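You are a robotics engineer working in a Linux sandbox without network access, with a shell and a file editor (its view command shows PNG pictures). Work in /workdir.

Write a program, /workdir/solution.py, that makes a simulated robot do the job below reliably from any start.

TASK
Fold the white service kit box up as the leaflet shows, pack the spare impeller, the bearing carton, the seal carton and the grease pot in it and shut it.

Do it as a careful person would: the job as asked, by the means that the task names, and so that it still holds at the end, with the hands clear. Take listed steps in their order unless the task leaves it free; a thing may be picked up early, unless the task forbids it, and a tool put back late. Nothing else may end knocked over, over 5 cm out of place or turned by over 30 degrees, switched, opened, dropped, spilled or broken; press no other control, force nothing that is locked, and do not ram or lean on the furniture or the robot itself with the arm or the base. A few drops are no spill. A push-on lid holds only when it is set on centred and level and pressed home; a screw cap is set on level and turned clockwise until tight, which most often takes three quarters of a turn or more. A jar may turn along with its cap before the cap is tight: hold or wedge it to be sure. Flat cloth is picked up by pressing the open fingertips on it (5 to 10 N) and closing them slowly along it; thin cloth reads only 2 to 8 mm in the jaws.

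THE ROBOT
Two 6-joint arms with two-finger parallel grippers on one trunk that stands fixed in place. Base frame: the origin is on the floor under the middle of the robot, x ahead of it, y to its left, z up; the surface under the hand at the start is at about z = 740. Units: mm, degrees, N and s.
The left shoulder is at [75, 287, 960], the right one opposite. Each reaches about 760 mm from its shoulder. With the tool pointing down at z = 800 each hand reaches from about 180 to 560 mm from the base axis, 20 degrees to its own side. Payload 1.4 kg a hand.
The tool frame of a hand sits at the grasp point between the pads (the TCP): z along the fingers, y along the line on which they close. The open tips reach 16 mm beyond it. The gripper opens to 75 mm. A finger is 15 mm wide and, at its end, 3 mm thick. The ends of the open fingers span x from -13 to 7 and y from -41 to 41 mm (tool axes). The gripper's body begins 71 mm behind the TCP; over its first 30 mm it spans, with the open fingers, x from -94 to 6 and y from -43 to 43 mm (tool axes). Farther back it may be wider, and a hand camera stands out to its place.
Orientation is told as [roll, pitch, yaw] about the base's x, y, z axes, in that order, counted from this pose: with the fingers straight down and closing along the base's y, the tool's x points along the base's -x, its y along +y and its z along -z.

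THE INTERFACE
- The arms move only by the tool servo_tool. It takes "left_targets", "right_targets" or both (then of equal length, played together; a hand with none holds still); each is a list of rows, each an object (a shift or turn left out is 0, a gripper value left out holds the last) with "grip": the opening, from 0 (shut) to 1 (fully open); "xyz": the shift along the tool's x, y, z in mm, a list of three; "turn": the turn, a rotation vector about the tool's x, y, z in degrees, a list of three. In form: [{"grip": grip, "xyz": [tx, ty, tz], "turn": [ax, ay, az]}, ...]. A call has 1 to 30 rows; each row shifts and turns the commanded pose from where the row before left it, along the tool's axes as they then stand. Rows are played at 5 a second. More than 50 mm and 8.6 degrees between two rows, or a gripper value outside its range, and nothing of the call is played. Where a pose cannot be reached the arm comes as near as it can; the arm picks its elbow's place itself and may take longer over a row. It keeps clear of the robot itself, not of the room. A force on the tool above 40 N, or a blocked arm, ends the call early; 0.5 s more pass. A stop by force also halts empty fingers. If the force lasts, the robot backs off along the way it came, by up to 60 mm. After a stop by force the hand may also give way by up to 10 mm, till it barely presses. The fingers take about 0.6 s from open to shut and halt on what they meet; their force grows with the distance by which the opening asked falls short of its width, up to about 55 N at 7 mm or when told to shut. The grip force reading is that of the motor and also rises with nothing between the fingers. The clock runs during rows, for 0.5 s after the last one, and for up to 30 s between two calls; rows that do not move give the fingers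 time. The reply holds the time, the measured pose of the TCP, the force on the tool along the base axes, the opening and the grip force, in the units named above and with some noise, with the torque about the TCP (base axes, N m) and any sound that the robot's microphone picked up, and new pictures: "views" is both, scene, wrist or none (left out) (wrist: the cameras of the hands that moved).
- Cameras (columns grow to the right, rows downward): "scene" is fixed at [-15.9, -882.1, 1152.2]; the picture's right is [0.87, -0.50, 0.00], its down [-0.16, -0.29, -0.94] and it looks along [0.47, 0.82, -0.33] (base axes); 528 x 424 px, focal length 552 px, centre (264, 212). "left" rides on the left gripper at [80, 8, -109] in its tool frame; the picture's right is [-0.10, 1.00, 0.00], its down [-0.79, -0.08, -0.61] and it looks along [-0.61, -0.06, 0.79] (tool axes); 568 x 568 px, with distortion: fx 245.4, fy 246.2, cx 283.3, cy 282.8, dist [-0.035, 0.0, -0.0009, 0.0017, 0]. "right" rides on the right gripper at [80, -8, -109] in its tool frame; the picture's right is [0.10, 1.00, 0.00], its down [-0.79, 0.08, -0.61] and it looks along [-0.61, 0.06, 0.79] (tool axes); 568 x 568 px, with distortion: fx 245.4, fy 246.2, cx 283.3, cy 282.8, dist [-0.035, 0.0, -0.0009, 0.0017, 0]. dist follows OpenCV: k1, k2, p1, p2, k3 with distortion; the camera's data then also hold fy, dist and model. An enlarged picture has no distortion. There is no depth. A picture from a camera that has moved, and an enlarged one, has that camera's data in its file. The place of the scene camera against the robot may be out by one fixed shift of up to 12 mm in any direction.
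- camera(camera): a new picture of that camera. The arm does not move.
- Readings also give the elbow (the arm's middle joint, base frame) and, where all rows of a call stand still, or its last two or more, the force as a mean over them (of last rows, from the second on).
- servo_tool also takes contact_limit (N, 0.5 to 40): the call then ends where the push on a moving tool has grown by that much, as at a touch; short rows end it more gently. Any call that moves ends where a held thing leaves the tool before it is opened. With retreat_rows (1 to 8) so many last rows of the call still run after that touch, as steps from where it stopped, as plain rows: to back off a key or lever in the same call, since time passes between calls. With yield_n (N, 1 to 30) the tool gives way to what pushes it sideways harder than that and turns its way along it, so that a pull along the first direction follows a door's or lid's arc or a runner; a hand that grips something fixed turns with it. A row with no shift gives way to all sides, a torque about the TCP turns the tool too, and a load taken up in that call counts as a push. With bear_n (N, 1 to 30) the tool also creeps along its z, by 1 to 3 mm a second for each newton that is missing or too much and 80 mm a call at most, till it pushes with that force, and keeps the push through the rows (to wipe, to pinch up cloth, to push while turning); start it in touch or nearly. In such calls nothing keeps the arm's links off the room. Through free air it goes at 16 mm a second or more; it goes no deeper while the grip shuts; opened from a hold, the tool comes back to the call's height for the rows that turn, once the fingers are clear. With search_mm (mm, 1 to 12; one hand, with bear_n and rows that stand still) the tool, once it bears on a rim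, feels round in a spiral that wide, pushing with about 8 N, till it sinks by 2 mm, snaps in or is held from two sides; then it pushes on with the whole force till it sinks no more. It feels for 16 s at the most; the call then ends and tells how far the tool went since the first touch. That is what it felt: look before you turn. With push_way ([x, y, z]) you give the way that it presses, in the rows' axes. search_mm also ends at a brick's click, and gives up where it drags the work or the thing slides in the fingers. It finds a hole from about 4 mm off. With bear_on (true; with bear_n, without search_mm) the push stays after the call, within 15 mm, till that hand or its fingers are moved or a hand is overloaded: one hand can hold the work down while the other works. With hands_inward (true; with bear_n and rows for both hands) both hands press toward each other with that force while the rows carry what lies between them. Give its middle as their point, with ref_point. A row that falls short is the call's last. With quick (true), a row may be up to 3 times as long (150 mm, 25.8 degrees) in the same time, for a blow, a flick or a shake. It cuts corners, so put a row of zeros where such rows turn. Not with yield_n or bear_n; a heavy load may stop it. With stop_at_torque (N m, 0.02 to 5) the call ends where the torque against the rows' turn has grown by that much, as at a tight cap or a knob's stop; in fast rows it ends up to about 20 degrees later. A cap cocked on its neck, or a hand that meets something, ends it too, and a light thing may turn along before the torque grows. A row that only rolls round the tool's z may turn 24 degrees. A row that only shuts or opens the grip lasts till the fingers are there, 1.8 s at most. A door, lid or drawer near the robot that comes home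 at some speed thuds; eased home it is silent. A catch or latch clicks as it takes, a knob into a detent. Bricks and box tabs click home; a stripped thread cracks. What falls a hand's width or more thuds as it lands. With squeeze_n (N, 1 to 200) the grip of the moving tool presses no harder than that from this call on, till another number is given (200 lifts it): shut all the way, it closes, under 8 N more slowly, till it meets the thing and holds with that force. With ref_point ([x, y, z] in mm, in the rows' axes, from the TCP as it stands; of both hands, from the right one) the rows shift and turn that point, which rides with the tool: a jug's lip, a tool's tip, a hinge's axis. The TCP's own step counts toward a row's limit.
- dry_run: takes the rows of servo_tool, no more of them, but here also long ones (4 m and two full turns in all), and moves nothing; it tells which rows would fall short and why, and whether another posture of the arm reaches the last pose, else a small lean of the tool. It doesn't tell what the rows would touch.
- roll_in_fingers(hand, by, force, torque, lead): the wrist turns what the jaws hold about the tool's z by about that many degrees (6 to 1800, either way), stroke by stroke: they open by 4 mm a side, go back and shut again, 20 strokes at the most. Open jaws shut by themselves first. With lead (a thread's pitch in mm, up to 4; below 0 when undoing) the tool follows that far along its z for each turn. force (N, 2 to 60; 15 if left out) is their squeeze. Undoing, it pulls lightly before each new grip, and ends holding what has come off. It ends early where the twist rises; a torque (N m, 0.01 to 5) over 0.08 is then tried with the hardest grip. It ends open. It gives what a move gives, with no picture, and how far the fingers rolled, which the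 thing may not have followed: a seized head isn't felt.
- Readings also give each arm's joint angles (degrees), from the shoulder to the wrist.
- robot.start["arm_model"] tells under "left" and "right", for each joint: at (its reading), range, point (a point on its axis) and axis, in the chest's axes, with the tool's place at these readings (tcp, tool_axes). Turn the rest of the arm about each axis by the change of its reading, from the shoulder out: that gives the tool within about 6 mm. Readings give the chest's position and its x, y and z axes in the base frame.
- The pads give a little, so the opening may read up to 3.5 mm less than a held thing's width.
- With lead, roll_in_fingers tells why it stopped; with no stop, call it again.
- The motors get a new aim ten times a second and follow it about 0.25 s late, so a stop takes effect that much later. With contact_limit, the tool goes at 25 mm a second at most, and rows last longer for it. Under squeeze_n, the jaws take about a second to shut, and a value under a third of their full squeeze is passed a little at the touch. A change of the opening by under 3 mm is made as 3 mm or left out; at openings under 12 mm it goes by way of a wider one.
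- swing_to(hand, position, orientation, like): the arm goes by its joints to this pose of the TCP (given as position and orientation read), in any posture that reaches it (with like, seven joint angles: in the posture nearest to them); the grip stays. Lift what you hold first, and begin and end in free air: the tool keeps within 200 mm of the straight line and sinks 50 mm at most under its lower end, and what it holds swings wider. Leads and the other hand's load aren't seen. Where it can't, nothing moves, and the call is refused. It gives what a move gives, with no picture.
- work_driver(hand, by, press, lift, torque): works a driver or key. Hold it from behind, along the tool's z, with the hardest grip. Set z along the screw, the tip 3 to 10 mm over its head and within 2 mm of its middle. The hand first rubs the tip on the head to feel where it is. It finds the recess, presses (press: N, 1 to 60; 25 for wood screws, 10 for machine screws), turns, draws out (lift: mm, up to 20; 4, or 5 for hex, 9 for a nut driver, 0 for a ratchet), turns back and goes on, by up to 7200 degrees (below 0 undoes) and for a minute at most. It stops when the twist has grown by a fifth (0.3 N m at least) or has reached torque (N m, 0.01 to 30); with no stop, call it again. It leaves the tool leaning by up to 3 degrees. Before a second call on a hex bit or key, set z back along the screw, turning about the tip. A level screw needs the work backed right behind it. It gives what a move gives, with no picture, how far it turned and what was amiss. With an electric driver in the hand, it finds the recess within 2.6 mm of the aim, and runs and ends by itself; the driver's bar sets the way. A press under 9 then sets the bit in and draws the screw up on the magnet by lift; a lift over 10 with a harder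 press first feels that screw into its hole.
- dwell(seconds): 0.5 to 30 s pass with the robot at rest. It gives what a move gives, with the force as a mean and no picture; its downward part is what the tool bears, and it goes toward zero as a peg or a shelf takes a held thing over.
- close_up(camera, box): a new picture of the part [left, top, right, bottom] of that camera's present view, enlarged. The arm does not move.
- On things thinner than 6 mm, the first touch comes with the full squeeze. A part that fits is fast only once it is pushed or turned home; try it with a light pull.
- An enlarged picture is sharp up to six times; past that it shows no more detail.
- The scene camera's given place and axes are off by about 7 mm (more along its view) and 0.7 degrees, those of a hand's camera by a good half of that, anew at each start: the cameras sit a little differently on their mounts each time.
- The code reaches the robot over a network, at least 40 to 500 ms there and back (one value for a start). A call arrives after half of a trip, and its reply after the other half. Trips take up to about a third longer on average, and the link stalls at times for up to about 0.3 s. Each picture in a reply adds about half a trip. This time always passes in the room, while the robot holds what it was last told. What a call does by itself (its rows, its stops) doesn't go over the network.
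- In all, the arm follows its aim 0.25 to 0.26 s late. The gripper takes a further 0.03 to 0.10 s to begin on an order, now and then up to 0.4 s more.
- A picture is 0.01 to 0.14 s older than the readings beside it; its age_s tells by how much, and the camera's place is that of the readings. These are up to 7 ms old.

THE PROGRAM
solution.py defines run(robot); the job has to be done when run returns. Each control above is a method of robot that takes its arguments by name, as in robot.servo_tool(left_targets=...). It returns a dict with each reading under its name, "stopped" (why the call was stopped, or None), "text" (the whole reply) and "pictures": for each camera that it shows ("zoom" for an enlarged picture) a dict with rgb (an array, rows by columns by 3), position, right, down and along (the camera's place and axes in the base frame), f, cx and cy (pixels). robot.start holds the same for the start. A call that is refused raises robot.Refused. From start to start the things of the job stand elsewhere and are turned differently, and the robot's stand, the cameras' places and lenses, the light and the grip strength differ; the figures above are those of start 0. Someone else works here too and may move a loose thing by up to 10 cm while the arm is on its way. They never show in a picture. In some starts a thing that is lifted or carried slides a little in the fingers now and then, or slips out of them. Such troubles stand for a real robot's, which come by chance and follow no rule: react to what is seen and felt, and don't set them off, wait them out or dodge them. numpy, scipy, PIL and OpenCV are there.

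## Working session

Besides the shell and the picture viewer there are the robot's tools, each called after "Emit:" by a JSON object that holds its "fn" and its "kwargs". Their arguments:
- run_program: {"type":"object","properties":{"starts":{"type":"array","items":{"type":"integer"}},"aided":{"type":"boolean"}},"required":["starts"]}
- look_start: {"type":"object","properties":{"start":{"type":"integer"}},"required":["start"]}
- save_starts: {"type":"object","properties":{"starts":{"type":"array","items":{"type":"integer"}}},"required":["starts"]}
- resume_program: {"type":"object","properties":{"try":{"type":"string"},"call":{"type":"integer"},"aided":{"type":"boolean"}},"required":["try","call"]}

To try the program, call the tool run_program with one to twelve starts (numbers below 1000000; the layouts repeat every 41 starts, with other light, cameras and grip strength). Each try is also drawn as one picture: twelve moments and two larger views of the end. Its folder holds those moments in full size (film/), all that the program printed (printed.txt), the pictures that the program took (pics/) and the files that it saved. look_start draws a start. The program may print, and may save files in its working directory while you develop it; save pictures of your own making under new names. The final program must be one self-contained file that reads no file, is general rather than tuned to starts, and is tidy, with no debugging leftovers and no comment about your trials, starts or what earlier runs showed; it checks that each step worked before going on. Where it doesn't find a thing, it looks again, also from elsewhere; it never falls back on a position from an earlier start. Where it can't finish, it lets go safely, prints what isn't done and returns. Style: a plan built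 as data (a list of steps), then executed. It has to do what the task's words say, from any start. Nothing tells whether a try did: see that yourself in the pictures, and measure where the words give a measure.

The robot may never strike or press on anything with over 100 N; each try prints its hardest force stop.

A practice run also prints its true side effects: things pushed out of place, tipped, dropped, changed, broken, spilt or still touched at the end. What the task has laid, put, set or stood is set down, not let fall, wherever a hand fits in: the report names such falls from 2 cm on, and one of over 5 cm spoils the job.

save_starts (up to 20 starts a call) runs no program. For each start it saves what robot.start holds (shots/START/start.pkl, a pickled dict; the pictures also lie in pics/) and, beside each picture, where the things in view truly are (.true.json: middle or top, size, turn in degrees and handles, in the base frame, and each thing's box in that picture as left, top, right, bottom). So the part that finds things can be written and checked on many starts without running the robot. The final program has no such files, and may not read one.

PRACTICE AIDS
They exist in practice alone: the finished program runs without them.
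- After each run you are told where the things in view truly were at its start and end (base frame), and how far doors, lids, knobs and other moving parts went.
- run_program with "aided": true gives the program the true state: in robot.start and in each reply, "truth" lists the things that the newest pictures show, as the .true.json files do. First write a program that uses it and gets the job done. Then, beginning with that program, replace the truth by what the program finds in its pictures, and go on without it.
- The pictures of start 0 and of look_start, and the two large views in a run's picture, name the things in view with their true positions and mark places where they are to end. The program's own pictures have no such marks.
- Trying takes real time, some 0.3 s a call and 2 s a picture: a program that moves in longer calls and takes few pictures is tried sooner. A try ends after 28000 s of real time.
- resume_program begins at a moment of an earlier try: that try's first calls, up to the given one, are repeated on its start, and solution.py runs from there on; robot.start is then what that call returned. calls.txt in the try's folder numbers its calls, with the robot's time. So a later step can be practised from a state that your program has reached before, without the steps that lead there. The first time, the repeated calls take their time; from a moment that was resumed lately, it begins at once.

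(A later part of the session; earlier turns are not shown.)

```bash
cd /workdir; bash dev/seg 087_start15 200 304 175 | grep -v -E " (land|__exit__|travel) " ; for r in runs/08[1257]_*; do grep -E "^(STEP.*ear in|SEEN)" $r/log.txt | awk '/^STEP/{f=1; printf " |"; next} f{ s=""; for(i=5;i<=NF;i++) if($i~/^(LS|RS|LFE|RFE|LBE|RBE)=/) s=s" "$i; printf "%s;", s; if($0~/FW=/) exit }' | sed 's/; FW.*//' | cut -c1-130; echo; done | grep -v '^$' | head -50
```

```text
201fo r@-109,48,72 e2,-2,-1 F0,1,0 w0/46 LS=82 LBE=-1 LFE=-1
202__ l@-6,-62,82 e-6,1,0 F1,1,1 w0/46
SEEN 206 t488 s0.89 LBE=-1 LFE=-1 LS=82 @358,62,175 d-9,1,-0
STEP 206 fold the left front ear in
  choose ('left', (-96.5, -30, -1, -30))
210tr l@-96,-52,68 e0,-2,-3 F-3,0,-0 w30/0
212ca l@-97,-33,33 e0,-3,-3 F0,0,-1 w30/0
213pi l@-97,-32,33 e-1,-2,-3 F1,1,-5 w2/31 LS=89
214ca l@-132,-5,33 e1,-2,-3 F-3,1,-0 w2/32 box392,23,742,179,0
215ca l@-98,-49,69 e-2,1,-2 F0,0,0 w30/0 LS=82
SEEN 218 t514 s0.90 @392,23,180 d-9,2,-0
  pair ('left', (1, 85, 0, 0), ((40, 120), 180, -0.2, 0.4))
219tr l@-105,-113,62 e-1,6,-7 F-3,2,-0 w60/0
221tr r@34,136,78 e2,0,-1 F-3,-1,-1 w0/46
222la r@41,121,13 e1,1,-0 F0,0,0 w0/46
223la r@42,122,3 e2,2,-0 F1,-1,-6 w0/46
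224la r@42,123,2 e0,1,-0 F2,1,-12 w0/46
226tw l@-98,-118,28 e3,1,-1 F0,1,-1 w60/0
227pi l@-98,-118,26 e1,1,-3 F2,0,1 w16/0
228pi l@-99,-118,25 e0,1,-3 F3,-2,1 w2/33 LS=86
229tw l@-63,-66,29 e20,-15,-1 r-2,-3,-10 F0,1,-1 w4/32 box384,24,742,-175,0 LFE=134 LS=81
231tw l@-68,-85,71 e-4,-2,1 F-1,0,1 w30/0 LFE=80
232__ r@31,140,79 e-3,2,0 F1,0,1 w0/46
SEEN 236 t564 s0.84 LFE=80 LS=80 @385,23,-176 d-9,1,0
  pair ('left', (1, 85, 0, 15), ((40, 120), 180, -0.2, 0.4))
237tr l@-70,-88,73 e0,1,-2 F-3,2,0 w60/0
239tr r@34,135,77 e1,-2,-2 F-2,-1,-1 w0/46
240la r@44,123,13 e4,3,0 F1,0,0 w0/46
241la r@43,122,3 e3,2,-0 F0,-2,-5 w0/46
242la r@44,122,2 e1,0,-0 F1,0,-12 w0/46
244tw l@-66,-88,35 e1,1,-1 F1,0,-2 w60/0
245pi l@-65,-81,30 e-1,-2,-3 F-1,1,-1 w20/0 LFE=81
246pi l@-64,-78,29 e-1,1,-3 F-2,1,-2 w2/31 LFE=96 LS=79
247tw l@-68,-62,27 e15,-12,-3 r-2,-2,-7 F1,1,0 w3/34 box379,26,742,-172,0 LFE=141
249tw l@-66,-84,71 e-2,-1,-0 F0,1,1 w30/0 LFE=84
250__ r@35,141,79 e-2,2,1 F0,1,1 w0/46
SEEN 254 t612 s0.85 LFE=84 LS=79 @380,26,-172 d-9,1,0
  choose ('right', (96.5, -30, 1, -30))
258tr r@99,-9,69 e3,1,-2 F1,-1,-1 w30/0
260ca r@98,-29,34 e2,1,-2 F-1,-1,-0 w30/0
261pi r@95,-33,36 e-2,-3,-0 F0,-1,0 w2/32 box384,26,742,-173,0 RS=89
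262ca r@79,-40,35 e2,-1,-1 F-1,-2,-0 w2/32 box395,24,742,180,0
263ca r@99,-11,71 e3,-1,0 F1,2,-1 w30/0 RS=87
SEEN 266 t638 s0.85 @395,24,180 d-8,2,0
  pair ('left', (1, 85, 0, 15), ((40, 120), 180, -0.2, 0.4))
267tr l@-71,-84,71 e-1,2,-5 F-3,2,0 w60/0
269tr r@34,136,78 e2,-1,-2 F-2,-1,-1 w0/46
270la r@43,123,11 e3,3,-2 F0,0,-1 w0/46
271la r@42,122,3 e2,2,-0 F0,-2,-4 w0/46
272la r@42,122,2 e0,0,-1 F2,1,-12 w0/46
274tw l@-66,-86,34 e1,0,-2 F0,0,-0 w60/0
275pi l@-62,-80,24 e1,-4,-8 F0,0,-1 w16/0 LFE=86
276pi l@-60,-77,24 e3,-1,-8 F-1,2,-1 w2/31 box394,25,741,-179,0 LFE=100
277tw l@-59,-67,23 e24,-16,-7 r-3,-4,-9 F0,0,-0 w3/32 box385,28,742,-174,0 LFE=137 LS=76
279tw l@-70,-86,68 e-6,-3,-3 F0,-1,1 w30/0 box390,27,741,-175,0 LFE=84 LS=75
280__ r@32,139,79 e-2,0,0 F0,0,0 w0/46
SEEN 284 t685 s0.85 LFE=84 LS=75 @390,27,-175 d-9,2,0
  pair ('left', (1, 85, 0, 15), ((40, 120), 180, -0.2, 0.4))
285tr l@-72,-82,75 e0,3,-2 F-3,2,1 w60/0
287tr r@36,136,76 e3,-2,-3 F-3,-1,-0 w0/46
288la r@42,124,11 e2,4,-2 F1,0,0 w0/45
289la r@41,122,2 e1,2,-1 F1,-1,-5 w0/46
290la r@42,123,2 e1,0,-0 F1,1,-14 w0/46
292tw l@-67,-85,38 e3,0,0 F0,-1,-1 w60/0
293pi l@-65,-79,31 e-2,-3,-2 F0,1,-0 w20/0
294pi l@-64,-76,30 e-1,0,-2 F3,-1,-5 w2/31 LFE=101
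295tw l@-73,-56,26 e10,-5,-4 r-2,-1,-5 F1,-2,1 w3/29 box386,30,742,-173,0 LFE=145 LS=80
297tw l@-66,-85,70 e-2,-2,-0 F-1,-1,0 w30/0 LFE=87
298__ r@34,139,81 e-1,0,2 F-1,0,1 w0/46
SEEN 302 t733 s0.82 LFE=87 LS=80 @385,30,-172 d-8,2,0
STEP 302 fold the right front ear in
  choose ('right', (96.5, -30, 1, -30))
 |; LFE=90 LS=86; | RFE=91/94 RS=85; | LBE=90 LS=86; | RBE=91 RS=86;;
 |; LFE=90 LS=86; | RFE=89 RS=86; | LBE=90 LS=86; | RBE=90/88 RS=86;;
 |; LFE=80 LS=81; LFE=88 LS=83; | RFE=91 RS=86; | LBE=90 LS=84; | RBE=91 RS=86;;
 |; LFE=81 LS=81; LFE=84 LS=80; |; RFE=90/94 RS=85; | LBE=90 LS=86; | RBE=90/88 RS=85;;
 |; LFE=90/93 LS=85; | RFE=90/94 RS=82; | LBE=90 LS=85; | RBE=91/86 RS=82; RBE=91/86;
 |; LFE=91 LS=87; | RFE=91/94 RS=84; | LBE=91 LS=87; | RBE=91/89 RS=84;;
 |; LFE=80 LS=80; LFE=83 LS=78;; LFE=91 LS=83; | RFE=90/93 RS=84; | LBE=90 LS=86; | RBE=91 RS=84;;
 |; RFE=90 RS=84; | LFE=91/95 LS=85/87; | LFE=91/95 RBE=90 RS=84; | LBE=91 LFE=91/95 LS=85/87; LFE=91/95;
 | LS=77/82; LS=77/82 RFE=91 RS=84; | LFE=90/93 LS=83/85; |; RBE=90 RS=84; |; LBE=90 LS=83;;
 |; LFE=90 LS=86; | RFE=91/94 RS=85; | LBE=81 LS=81; LBE=87 LS=82; | LS=87/82; LS=87/82 RBE=91 RS=85;;
 |; RFE=90 RS=82; | LFE=91/94 LS=85; | RBE=90 RS=82; | LBE=91 LS=85;;
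 |; LFE=90 LS=83; | RFE=89/92 RS=84; | LBE=89 LS=83; | RBE=90 RS=84;;
 |; LFE=77 LS=78; LFE=86 LS=79; |; RFE=90/93 RS=82; | LBE=90 LS=86; | RBE=91 RS=82; RBE=82/89;
 |; LFE=90 LS=84; | RFE=91/94 RS=83; | LBE=90 LS=85; | RBE=91 RS=84;;
 |; LFE=90 LS=85; | RFE=91/94 RS=84; | LBE=78 LS=77; LBE=84 LS=77;; LBE=91 LS=83; | RBE=91/89 RS=84;;
 |; LFE=83 LS=82; LFE=88 LS=83; | RFE=90 RS=84; | LBE=91 LS=83; | RBE=92 RS=84;;
 |; RFE=83 RS=83; RFE=86 RS=82; RFE=86 RS=82; RS=86/82; RFE=90 RS=85; | LFE=90/94 LS=82; | RBE=91 RS=86; | LBE=91 LS=82;;
 |; LFE=90 LS=85; | RFE=91/94 RS=81; | LBE=90 LS=85; | RBE=91/89 RS=82;;
 |; RFE=90 RS=84; | LFE=91/95 LS=85/87; | LFE=91/95 RBE=90 RS=84; | LBE=91 LFE=91/95 LS=85; LFE=91/95;
 |; LFE=79 LS=80; LFE=85 LS=80; |; RFE=91/94 RS=85; | LBE=90 LS=84; | RBE=91/88 RS=85;;
 |; LFE=80 LS=80; LFE=85 LS=80; |; RFE=91/94 RS=83; | LBE=90 LS=82; | RBE=91/88 RS=84;;
 |; LFE=91 LS=87; | RFE=91/94 RS=83; | LBE=91 LS=87; | RBE=91/88 RS=83;;
 |; LFE=90 LS=86; | RFE=91 RS=82; | LBE=90 LS=87; | RBE=91 RS=82;;
 |; LFE=90 LS=86; | RFE=90 RS=86; | LBE=90 LS=87; |; RBE=90 RS=86;;;
 |; LFE=80 LS=80; LFE=86/88 LS=78; |; RFE=91 RS=86; | LBE=91 LS=84; | RBE=92 RS=86;;
 |; LFE=80 LS=80; LFE=84 LS=79;; LFE=84 LS=75; LFE=87 LS=80; |; RFE=90/94 RS=86; | LBE=91 LS=83; | RBE=91/88 RS=86;;
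 |; LFE=84 LS=86; | RFE=91/94 RS=84; | LBE=90 LS=86; | RBE=91 RS=84;;
 |; LFE=82 LS=83; LFE=87 LS=83; | RFE=91/93 RS=84; | LBE=90 LS=86; | RBE=91 RS=84; RBE=81/90;
 |; LFE=91/93 LS=86; | RFE=90/94 RS=85; | LBE=90 LS=86; | RBE=91/88 RS=85;;
 |; LFE=90/92 LS=84; | RFE=91/94 RS=83; | LBE=86 LS=84; | RBE=91 RS=84;;
 |; RFE=85 RS=85; | LFE=91/95 LS=84/87; | LFE=91/95 RBE=91 RS=87; | LBE=91 LFE=91/95 LS=84; LFE=91/95;
 |; LFE=90/92 LS=86; | RFE=90/94 RS=84; | LBE=90 LS=86; | RBE=91 RS=85;;
 |; LFE=90/92 LS=86; | RFE=90/93 RS=85; | LBE=90 LS=86; | RBE=91/88 RS=85;;
 |; LFE=81 LS=82; LFE=87 LS=83; | RFE=91/94 RS=84; | LBE=90 LS=84; | RBE=91 RS=85; RBE=81/90;
 | LBE=-31/-1 LFE=-31/-3; LBE=-31/-1 LFE=90 LS=86; | LBE=-31/-1 RFE=90/94 RS=85; | LBE=80 LS=82; LBE=87 LS=82; | LS=89/82; LS=89/8
```

```bash
cd /workdir; ls; wc -l src/*.py solution.py; cat src/p6_plan.py
```

```text
dev
geo.py
pics
runs
shots
solution.py
src
start0
view
   423 src/p1_geometry.py
   502 src/p2_sight.py
   461 src/p3_motion.py
   525 src/p4_folding.py
   303 src/p5_packing.py
   238 src/p6_plan.py
  2452 solution.py
  4904 total


# --------------------------------------------------------------------------- the plan

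@dataclass
class Step:
    """One piece of the job, tried until it is seen to be done."""
    name: str
    action: callable
    arguments: tuple
    stance: tuple               # where the box had best lie for it: x, y, yaw
    likely: dict                # the creases that it moves, and where they should come to rest (None: as they are)
    done: callable
    tries: int = 6
    afresh: tuple = ()          # earlier steps that are gone over again when it fails


def at_least(*bounds, leeway=0):
    """A check that creases, given as pairs of name and angle, have reached these angles, less the leeway for each try made."""
    return lambda rig: all(rig.box.angle(name) >= angle - leeway * min(rig.attempt, 3) for name, angle in bounds)


def lid_is_home(rig):
    """The back wall stands, the lid lies level with the rim or lower, and the flap doesn't stick out."""
    back, lid, flap = (rig.box.angle(name) for name in ("back wall", "lid", "flap"))
    return back >= 84 and back + lid >= 177 and flap >= 35


def make_plan(rig):
    """The leaflet's steps, the packing and the shutting, for the way round that the blank lies."""
    lid_on_right = cosd(rig.box.place[2]) < 0
    near, far = ("right", "left") if lid_on_right else ("left", "right")

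    def stance(x, y, yaw=180, inland=75):
        x = max(x, rig.bench.edge + inland)
        return (x, y, yaw) if lid_on_right else (x, -y, 180 - yaw)

    def fold(side, place):
        ears = {side.replace("side", ear): -4 for ear in ("front ear", "back ear")}
        return Step(f"fold the {side} up", fold_over, (side, 149), place, {side: 85, **ears}, at_least((side, 81)))

    near_side, far_side = near + " side", far + " side"
    close, roomy, middle, turned = stance(364, 30, inland=48), stance(420, 35, inland=125), stance(385, 25, inland=60), stance(415, -20, 160)
    _, place = find_stance(imagined(rig, rig.box.folded({near_side: 10})), fold(near_side, roomy))
    roomy = roomy if place is None else tuple(place)
    plan = [Step(f"lift the {near_side}", lift_edge, (near_side,), roomy, {near_side: 9}, at_least((near_side, 6.5)), tries=12),
            fold(near_side, roomy),
            Step(f"lift the {far_side}", tip_up, (far_side, 42), close, {far_side: 18}, at_least((far_side, 6.5))),
            fold(far_side, close)]
    for end, side in product(("front", "back"), (far, near)):
        ear = f"{side} {end} ear"
        plan.append(Step(f"fold the {ear} in", twist_ear, (ear,), middle, {ear: 92, side + " side": 85}, at_least((ear, 86))))
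    plan += [
        Step("lift the front wall", raise_edge, ("front wall", 50, "inner wall", 7), middle,
             {"front wall": 22, "wall top": 2, "inner wall": 2}, at_least(("front wall", 8))),
        Step("roll the front wall into its slots", roll_front, (), middle,
             {"front wall": 90, "wall top": 81, "inner wall": 98, near_side: 89, far_side: 89}, at_least(("front wall", 84))),
        Step("lift the back wall", tip_up, ("back wall", 58), turned, {"back wall": 22, "lid": 0}, at_least(("back wall", 12))),
        Step("fold the back wall up", swing_lid, (), turned, {"back wall": 48, "lid": 42}, at_least(("back wall", 36), ("lid", 25)))]
    giving, last = {"back wall": None, "lid": None}, stance(382, 20, 184)
    for wing, place in ((far + " wing", stance(400, -12, 134)), (near + " wing", stance(408, -5, 150))):
        plan.append(Step(f"fold the {wing} in", twist_wing, (wing,), place, {wing: 89, "flap": None, **giving}, at_least((wing, 83), leeway=4)))
    plan.append(Step("fold the flap in", twist_flap, (), stance(390, 45, 208), {"flap": 55, **giving}, at_least(("flap", 46))))
    shut = Step("shut the lid", shut_lid, (), last, {"back wall": 89, "lid": 90, "flap": 84}, lid_is_home, afresh=tuple(plan[-3:]))
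    plan.append(Step("set the tray square", take_stance, (shut,), None, {}, partial(ready_for, shut)))
    for item in rig.items:
        plan.append(Step(f"pack the {item.name}", pack, (item,), None, {}, lambda rig, item=item: packed(item), tries=9))
    return plan + [shut]


def box_room(rig, place, likely={}):
    """How far the box at a place keeps from the leaflet and, with its raised parts, from the robot's platform."""
    corners = Box(place, rig.box.angles).folded({name: angle for name, angle in likely.items() if angle is not None}).corners()
    points = np.r_[corners, (corners + np.roll(corners, 1, 0)) / 2]
    return min(rig.bench.leaflet_room(points).min(), points[points[:, 2] > TABLE + 25, 0].min(initial=np.inf) - PLATFORM)


def way_is_free(rig, change):
    least = min(box_room(rig, rig.box.place) - 2, 6)
    return all(box_room(rig, rig.box.place + change * share) > least for share in np.linspace(0.15, 1.05, 7))


def imagined(rig, box):
    """A double of the rig for thinking steps through with the box like this."""
    double = copy(rig)
    double.belief, double.rehearsing = deepcopy(rig.belief), True
    double.belief.x[PLACE], double.belief.x[ANGLES] = box.place, box.angles
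    return double


def margin_at(rig, place, step):
    """The least margin that a step would have with the box at that place."""
    try:
        step.action(imagined(rig, Box(place, rig.box.angles)), *step.arguments)
    except Rehearsed as rehearsed:
        return min(rehearsed.args[0], (box_room(rig, place) - 8) / 3, (box_room(rig, place, step.likely) - 8) / 3)
    except OutOfReach:
        return -np.inf


STANCE_SPREAD = np.array([12, 35, 7.0])     # x, y and yaw: how far the box may lie from a stance
AMPLE = 3.0                                 # a margin that allows for the box lying a little off


def off_stance(rig, place):
    return abs(change_to(rig.box, place) / STANCE_SPREAD).max()


def find_stance(rig, step):
    """The margin and the place, as near to a step's stance as can be, at which the box has room and the arms can do it."""
    if off_stance(rig, step.stance) < 1 and (margin := margin_at(rig, rig.box.place, step)) > AMPLE - 2:
        return margin, rig.box.place
    offsets = sorted(grid(range(-5, 6), range(-4, 5), range(-4, 5)).reshape(-1, 3), key=norm)
    places = (place for place in step.stance + offsets * STANCE_SPREAD
              if place[0] > rig.bench.edge + 42 and min(box_room(rig, place), box_room(rig, place, step.likely)) > 8)
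    best = -np.inf, None
    for k, place in enumerate(sorted(islice(places, 200), key=lambda place: not way_is_free(rig, change_to(rig.box, place)))):
        best = max(best, (margin_at(rig, place, step), place), key=lambda entry: entry[0])
        if best[0] > max(AMPLE - k / 15, rig.spare):
            break
    return best


def lies_well(rig, step, margin, goal, moves):
    """Whether the box is near enough to the goal found for a step; the more moves it has had, the less is asked."""
    off = off_stance(rig, goal)
    return off < 0.25 or (off < 0.8 + 0.3 * moves and margin_at(rig, rig.box.place, step) > min(margin, AMPLE) - 2 - moves)


def ready_for(step, rig):
    margin, goal = find_stance(rig, step)
    return goal is not None and lies_well(rig, step, margin, goal, 2 * rig.attempt)


def make_room(rig, places):
    """Set aside the items that the box would come near at any of these places."""
    spot_items(rig, look_round(rig))
    for item in rig.items:
        if item.place is None:
            search(rig, item)
        if item.inside is None and min(Box(place, rig.box.angles).distances(item.place[None]).min() for place in places) < 75:
            set_aside(rig, item, places)


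def move_box(rig, goal):
    """Bring the box toward a goal: in one go if it can be, else as far as the leaflet and the arms allow."""
    start, change = rig.box.place, change_to(rig.box, goal)
    make_room(rig, [start + change * share for share in np.linspace(0, 1, 6)])
    for part in ((1, 1, 1), (0.5, 0.5, 0.5), (1, 1, 0), (0, 0, 1), (0, 1, 0), (1, 0, 0), (0.25, 0.25, 0.25)):
        if abs(change * part / STANCE_SPREAD).max() > 0.25 and way_is_free(rig, change * part):
            for action in (carry, drag)[:1 + (rig.box.angle("back wall") < 5 and rig.box.angle("front wall") < 5)]:
                with suppress(OutOfReach):
                    return action(rig, start + change * part)
    raise Trouble("the box can't be moved to where it is needed")


def take_stance(rig, step):
    """Move the box until the step can be done where it lies."""
    margin, goal = find_stance(rig, step)
    if goal is None:
        raise Trouble("there is no place for the box at which that can be done")
    for moves in range(6):
        if lies_well(rig, step, margin, goal, moves):
            return
        move_box(rig, goal)
        inspect(rig, dict.fromkeys(("back wall", "lid") if rig.box.angle("back wall") > 10 else ()))


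def let_go(rig):
    """After trouble: take the load off the hands, set down what is held, open and draw back."""
    working = [hand for hand in HANDS if norm(rig.aim[hand].tcp - watch_post(hand).tcp) > 25]
    if working:
        with suppress(Trouble):
            rig.move({hand: [rig.here(hand)] for hand in working})
    for hand, held in list(rig.held.items()):
        with suppress(Trouble):
            if rig.opening(hand) > held.opening - 15:
                rig.travel(hand, held.shifted(40 * Z))
                set_down(rig, hand, held.p, atand(-held.axes[0, 1], held.axes[1, 1]), np.degrees(np.arcsin(-held.axes[2, 0])))
        if rig.held.pop(hand, None):
            held.item.lose()
    for hand in sorted(working, key=lambda hand: -rig.where(hand)[2]):
        loose = replace(rig.here(hand), opening=min(rig.opening(hand) + 14, FULL_OPENING), bite=0)
        escapes = [[loose.backed(25), loose.backed(45).shifted(15 * Z)], [loose.backed(12), loose.backed(12).shifted(45 * Z)],
                   [loose.shifted(15 * Z), loose.shifted(20 * Z + 40 * unit(watch_post(hand).p - loose.p))]]
        rooms = [min(rig.margins(hand, aims, rig.box)[limit].min() for limit in ("joints", "body", "leaflet")) for aims in escapes]
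        with suppress(Trouble):
            rig.go(hand, loose, rest=2, squeeze_n=200)
            rig.go(hand, *escapes[np.argmax(np.minimum(rooms, -2))])


def went_well(rig, step, action, *arguments):
    """Do a part of a step; at any trouble, tell of it and let go."""
    try:
        action(rig, *arguments)
    except Trouble as trouble:
        print(f"{step.name}: {trouble}")
        let_go(rig)
        return False
    return True


def try_once(rig, step):
    """Bring the box to where a step can be done, do the step and look at what came of it."""
    if not step.stance or went_well(rig, step, take_stance, step):
        went_well(rig, step, step.action, *step.arguments)
    if not went_well(rig, step, inspect, step.likely):
        went_well(rig, step, inspect, step.likely)


def perform(rig, step):
    """Try a step until it is seen to be done; returns whether it is."""
    rig.caution = dict.fromkeys(rig.caution, 0)
    for rig.attempt in range(step.tries):
        if step.done(rig):
            return True
        for part in (*step.afresh * (rig.attempt % 2), step):
            try_once(rig, part)
    return step.done(rig)


def run(robot):
    rig, to_do = Rig(robot), None
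    try:
        survey(rig)
        to_do = make_plan(rig)
        while to_do and perform(rig, to_do[0]):
            to_do.pop(0)
    except Exception as trouble:
        print("Giving up:", trouble)
        with suppress(Exception):
            let_go(rig)
    if to_do is None:
        print("Not done: the box is not folded, packed or shut.")
    elif to_do:
        print("Not done:", ", ".join(step.name for step in to_do))
    else:
        print("The box is folded, packed and shut.")
```

```bash
cd /workdir; cat src/p5_packing.py
```

```text
# --------------------------------------------------------------------------- keeping track of things

def survey(rig):
    """Find the blank, the bench and the items, and learn the errors of the arms and cameras."""
    views = list(rig.first.values())
    find_blank(rig, views)
    rig.bench = find_bench(views, rig.box)
    for hand in HANDS:
        s, middle, fingers = side_of(hand), rig.box.point([0, 30, 0]), []
        out = unit((middle - shoulder(hand)) * [1, 1, 0])
        near = middle - out * max((middle - shoulder(hand)) @ out - 400, 30) + 110 * Z
        aims = [Aim(np.array([350, -380.0 * s, 950]), turn(Z, -5 * s) @ DOWN @ turn(Y, -25), FULL_OPENING)]
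        for heading, pitch, roll, back in ((0, 10, 0, 40), (-60, 25, 20, -10), (60, 25, -25, 20), (0, 40, 0, 30), (80, 15, 25, -20)):
            axes = turn(cross(out, Z), pitch) @ turn(out, roll * s) @ tool_axes(-Z, turn(Z, heading * s) @ -out)
            aims.append(Aim(near - out * back, axes, FULL_OPENING))
        for aim in aims:
            if min(rig.margins(hand, [aim], rig.box).values()) > 3:
                rig.approach(hand, aim)
                fingers.append(rig.view(hand, FINGER_WINDOW))
                views.append(rig.view(hand))
                rig.belief.see_box(views[-1])
        rig.park(hand)
        rig.belief.see_fingers(fingers + [rig.view(hand, FINGER_WINDOW)])
    views += look_round(rig)
    for view in views:
        view.eye, view.axes = rig.belief.camera(*view.source, rig.belief.x)
    rig.bench = find_bench(views, rig.box)
    spot_items(rig, views)


def find_blank(rig, views):
    """Try the flat blank either way round; if neither fits, look from the watch posts too."""
    for _ in range(2):
        fits = []
        for yaw in (0, 180):
            belief = deepcopy(rig.belief)
            belief.x[PLACE] = find_box(views, Box((420, 0, yaw), 0 * rig.box.angles), np.arange(yaw - 90, yaw + 90, 6))
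            belief.nudged(15, 3)
            fits.append((sum(belief.see_box(copy(view)) or 0 for view in views) / len(views), belief))
        share, belief = max(fits, key=lambda fit: fit[0])
        rig.belief.x[PLACE] = belief.x[PLACE]
        if share > 0.55:
            rig.belief = belief
            for view in views:
                view.eye, view.axes = belief.camera(*view.source, belief.x)
            return
        rig.bench = find_bench(views, rig.box)
        views = look_round(rig)
    raise Trouble("the blank was not found")


def look_round(rig):
    """Whole pictures from both watch posts and from the fixed camera."""
    for hand in sorted(HANDS, key=lambda hand: -rig.aim[hand].p[2]):
        rig.park(hand)
    return [rig.view(camera) for camera in (*HANDS, "scene")]


def inspect(rig, likely):
    """Measure the box from both watch posts; `likely` gives the creases that may have moved and their likely angles."""
    former = deepcopy(rig.belief)
    for name, angle in likely.items():
        rig.belief.expect(name, angle, 20)
    rig.belief.nudged(5, 2)
    try:
        rig.belief = measure_box(rig, former.box, list(likely))
    except Trouble:
        rig.belief = former
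        raise
    for item in rig.items:
        if item.inside is not None:
            item.place = rig.box.point(item.inside)


def measure_box(rig, before, unsure):
    """The belief that fits the box best: it is sought where it should be, then farther and farther afield."""
    for hand in sorted(HANDS, key=lambda hand: -rig.aim[hand].p[2]):
        rig.park(hand)
    fits = []
    for reach in (0, 60, 220):
        belief = deepcopy(rig.belief)
        if reach:
            yaws = belief.x[PLACE][2] + np.arange(-1, 1.01, 20 / reach) * reach / 4
            belief.x[PLACE] = find_box(look_round(rig), belief.box, yaws, reach)
        corners = np.r_[belief.box.corners(), Box(belief.box.place, before.angles).corners()]
        views = [rig.close_view(hand, corners, 20) for hand in HANDS]
        fits.append(fit_box(belief, views, before, unsure))
        if fits[-1][0] > 0.7:
            break
    share, belief = max(fits, key=lambda fit: fit[0])
    if share < 0.5:
        raise Trouble("the box can't be made out")
    return belief


def fit_box(belief, views, before, unsure):
    """Find the box's place by its sure parts, then the unsure creases; returns the share of rim found and the belief.

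    If that moves the box, the creases are sought once more from its new place."""
    for _ in range(3):
        trial = deepcopy(belief)
        if unsure:
            rough = deepcopy(belief)
            for view in views:
                rough.see_box(view, unsure)
            box = rough.box
            box = find_shape(views, [box, box.folded({name: before.angle(name) for name in unsure})], unsure)
            trial.x[PLACE] = box.place
            for name in unsure:
                trial.expect(name, box.angle(name), 2)
        start = trial.box
        share = np.mean([trial.see_box(view) or 0 for view in views])
        if norm(trial.box.corners(["base"]) - start.corners(["base"])).max() < 3:
            break
        belief.x[PLACE] = trial.x[PLACE]
    return share, trial


def spot_items(rig, views):
    """Find the items that are lost, or whose places these views show bare."""
    for item in rig.items:
        if item.place is None or (bare_table(views, item.top(0.5)).mean() > 0.7
                                  and max(view.at(view.mask(item.colour), item.top(0.5)).mean() for view in views) < 0.2):
            place = find_item(views, item, rig.bench, rig.box)
            if place is not None:
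                item.settle(place + Z * CARD * (rig.box.distances(place[None] + CARD * Z).min() < 2), rig.box)


def search(rig, item):
    """Look for a lost item from one place after another."""
    views = look_round(rig)
    posts = [(hand, x, y, heading) for x, y, heading in ((350, 380, 5), (400, 130, -30), (300, 450, 40)) for hand in HANDS]
    for hand, x, y, heading in posts:
        spot_items(rig, views)
        if item.place is not None:
            return
        s = side_of(hand)
        with suppress(Trouble):
            rig.approach(hand, Aim(np.array([x, -s * y, 960.0]), turn(Z, -s * heading) @ DOWN @ turn(Y, -20), FULL_OPENING))
            views.append(rig.view(hand))
    raise Trouble(f"the {item.name} was not found")


# --------------------------------------------------------------------------- handling the items

SLOTS = list(product((-44, 44), (-32, 30)))     # where the items go: clear of the wings and the flap


def gripping(item, place, heading, pitch, opening, **rest):
    """The fingertips stand on either side of an item, level with its underside."""
    axes = turn(Z, heading) @ DOWN @ turn(Y, -pitch)
    return Aim(place, axes, opening, np.array([lowest_x(axes), 0, TIP]), item=item, **rest)


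def taking(item):
    def path(box, heading, pitch):
        low = gripping(item, item.place, heading, pitch, FULL_OPENING)
        return [low.backed(55).shifted(-12 * low.axes[:, 0]), low.shifted(28 * Z), low]
    return path


def setting(item):
    def path(box, spot, heading, pitch):
        low = gripping(item, np.array(spot), heading, pitch, item.width, bite=12)
        loose = replace(low, opening=min(item.width + 14, FULL_OPENING), bite=0)
        height = 40 + 40 * (spot[2] > TABLE + 1)
        return [low.shifted(height * Z), low, loose, loose.shifted(height * Z)]
    return path


def sight_item(rig, hand, item):
    """Measure an item's place in a close picture; returns by how much it was off, or None if it isn't there."""
    view = rig.close_view(hand, item.corners(), 45)
    seen = fit_item(view, item)
    if seen is None and item.inside is not None and view.at(view.mask("card") & ~view.mask(item.colour), item.top(0.5)).mean() < 0.5:
        return 0
    if seen is None:
        return item.lose()
    shift, turned = seen.place - item.place, item.square * ((seen.yaw - item.yaw + 45) % 90 - 45)
    item.settle(seen.place, rig.box)
    item.yaw += turned
    return norm(shift) + abs(turned) / 2


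def plan_shift(rig, item, spots, headings, pitches):
    """The hand, and its ways to take an item and to set it down; a carton is best taken square on."""
    options = []
    for skews in ((0,), (-12, 12), (-24, 24)) if item.square else ((-30, 0, 30),):
        grips = [item.yaw + quarter + skew for quarter in range(0, 360, 90) for skew in skews]
        for hand, pitch in product(HANDS, pitches):
            takes = rig.rank(taking(item), product(grips, [pitch]), [hand])
            sets = takes and rig.rank(setting(item), product(spots, headings, [pitch]), [hand])
            if sets:
                score = soft_min([takes[0].score, sets[0].score, 14]) - abs(pitch) / 15 - item.square * skews[-1] / 3
                options.append((score, hand, takes[0].way, sets[0].way))
    if not options:
        raise OutOfReach(f"the {item.name} can't be reached")
    return max(options, key=lambda option: option[0])[1:]


def shift_item(rig, item, spots, headings, pitches):
    """Take an item and set it down at one of these spots."""
    for _ in range(7):
        if item.place is None:
            search(rig, item)
        hand, (heading, pitch), (spot, *way) = plan_shift(rig, item, spots, headings, pitches)
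        rig.approach(hand, taking(item)(rig.box, heading, pitch)[0])
        yaw, off = item.yaw, sight_item(rig, hand, item)
        if off is not None and off < 9:
            break
    else:
        raise Trouble(f"the {item.name} can't be made out")
    _, over, low = taking(item)(rig.box, heading + item.yaw - yaw, pitch)
    rig.go(hand, over, step=15, rest=1)
    rig.go(hand, low.shifted(4 * Z), replace(low, force=-1.5 * Z), step=6, rest=1)
    rise = rig.where(hand)[2] - low.p[2]
    if rise > 13:
        raise Trouble(f"a finger landed on the {item.name}")
    low = low.shifted(max(rise + 0.5, 0) * Z)
    rig.go(hand, low, rest=1)
    rig.held[hand] = held = replace(low, opening=item.width, bite=12)
    rig.go(hand, held, rest=5, squeeze_n=20)
    rig.go(hand, held.shifted(40 * Z), step=10, rest=1)
    if abs(rig.opening(hand) - item.width) > 8:
        raise Trouble(f"the {item.name} is not in the fingers")
    box, spot = rig.box, np.array(spot)
    rig.approach(hand, setting(item)(box, spot, *way)[0])
    if spot[2] > TABLE + 1:
        rig.look(hand)
        spot = rig.box.point(box.local(spot))
    set_down(rig, hand, spot, *way)


def set_down(rig, hand, spot, heading, pitch):
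    """Lower the held item until it bears on what is under it, then let go."""
    item = rig.held[hand].item
    above, low, loose, clear = setting(item)(rig.box, spot, heading, pitch)
    rig.go(hand, above, low.shifted(12 * Z), step=10, rest=1)
    rig.go(hand, replace(low, force=-3 * Z), step=4, rest=2)
    rise = max(rig.where(hand)[2] - low.p[2], 0) * Z
    rig.go(hand, low.shifted(rise), rest=1)
    rig.go(hand, loose.shifted(rise), rest=3, squeeze_n=200)
    del rig.held[hand]
    item.settle(low.p, rig.box)
    item.yaw, item.missed = heading, ()
    rig.go(hand, clear, step=12, rest=1)
    sight_item(rig, hand, item)


def set_aside(rig, item, places):
    """Put an item on a bare spot that the box, at any of these places, leaves free."""
    spots = rig.bench.spots
    others = [thing.distances(spots) - 75 for thing in rig.items if thing is not item and thing.place is not None]
    free = np.min([Box(place, rig.box.angles).distances(spots).min(0) - 115 for place in places] + others, 0) > 0
    spots = spots[free & (abs(spots[:, 1]) > 380) & (spots[:, 1] * item.place[1] > 0)]
    spots = spots[np.argsort(norm(abs(spots[:, :2]) - [380, 450]))[:4]]
    shift_item(rig, item, list(map(tuple, spots)), range(-90, 91, 30), (-18, 0, 15, 30, 45))


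def rake(rig, item, distance=130):
    """Draw an item nearer that lies too far for a grip: the arm reaches out flat and the fingertips press on its top."""
    def path(box, heading, dip, roll):
        out = turn(Z, heading) @ X
        axes = tool_axes(out * cosd(dip) - Z * sind(dip), -Z) @ turn(Z, roll)
        top = Aim(item.place + item.height * Z + 5 * out, axes, 0, np.array([lowest_x(axes), 0, TIP]), -3.5 * Z - 1.2 * out, item=item)
        drawn = top.shifted(-distance * out)
        return [top.eased().shifted(40 * Z - 30 * out), top, drawn, drawn.eased().shifted(50 * Z)]

    hand, way = rig.choose(path, product(range(-30, 31, 10), (20, 27, 35), (-90, -75, -60, 60, 75, 90)))
    rig.approach(hand, path(rig.box, *way)[0])
    if sight_item(rig, hand, item) is None:
        raise Trouble(f"the {item.name} can't be made out")
    _, top, drawn, clear = path(rig.box, *way)
    rig.land({hand: top})
    start = rig.where(hand)
    rig.go(hand, drawn, step=8, rest=2)
    item.place = item.place + (rig.where(hand) - start) * [1, 1, 0]
    rig.go(hand, rig.here(hand), clear, step=15)


def packed(item):
    return item.inside is not None and abs(item.inside[:2] - SLOTS).max(1).min() < 13


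def pack(rig, item):
    """Put an item in a free corner of the tray, after first fetching it nearer if need be."""
    if item.place is None:
        search(rig, item)
    box = rig.box
    spots = [box.point([*slot, CARD]) for slot in SLOTS]
    spots = [tuple(spot) for spot in spots
             if all(thing is item or thing.place is None or thing.distances(spot) > item.width / 2 + 3 for thing in rig.items)]
    own_row = [spot for spot in spots if (spot[1] - box.origin[1]) * item.place[1] > 0]
    for choice in (own_row, spots):
        with suppress(OutOfReach):
            return shift_item(rig, item, choice, box.place[2] + np.arange(0, 360, 90 if item.square else 30), (0, 15))
    for fetch in (partial(set_aside, places=[box.place]), rake):
        with suppress(OutOfReach):
            return fetch(rig, item)
    item.lose()
    raise Trouble(f"the {item.name} is out of reach")
```

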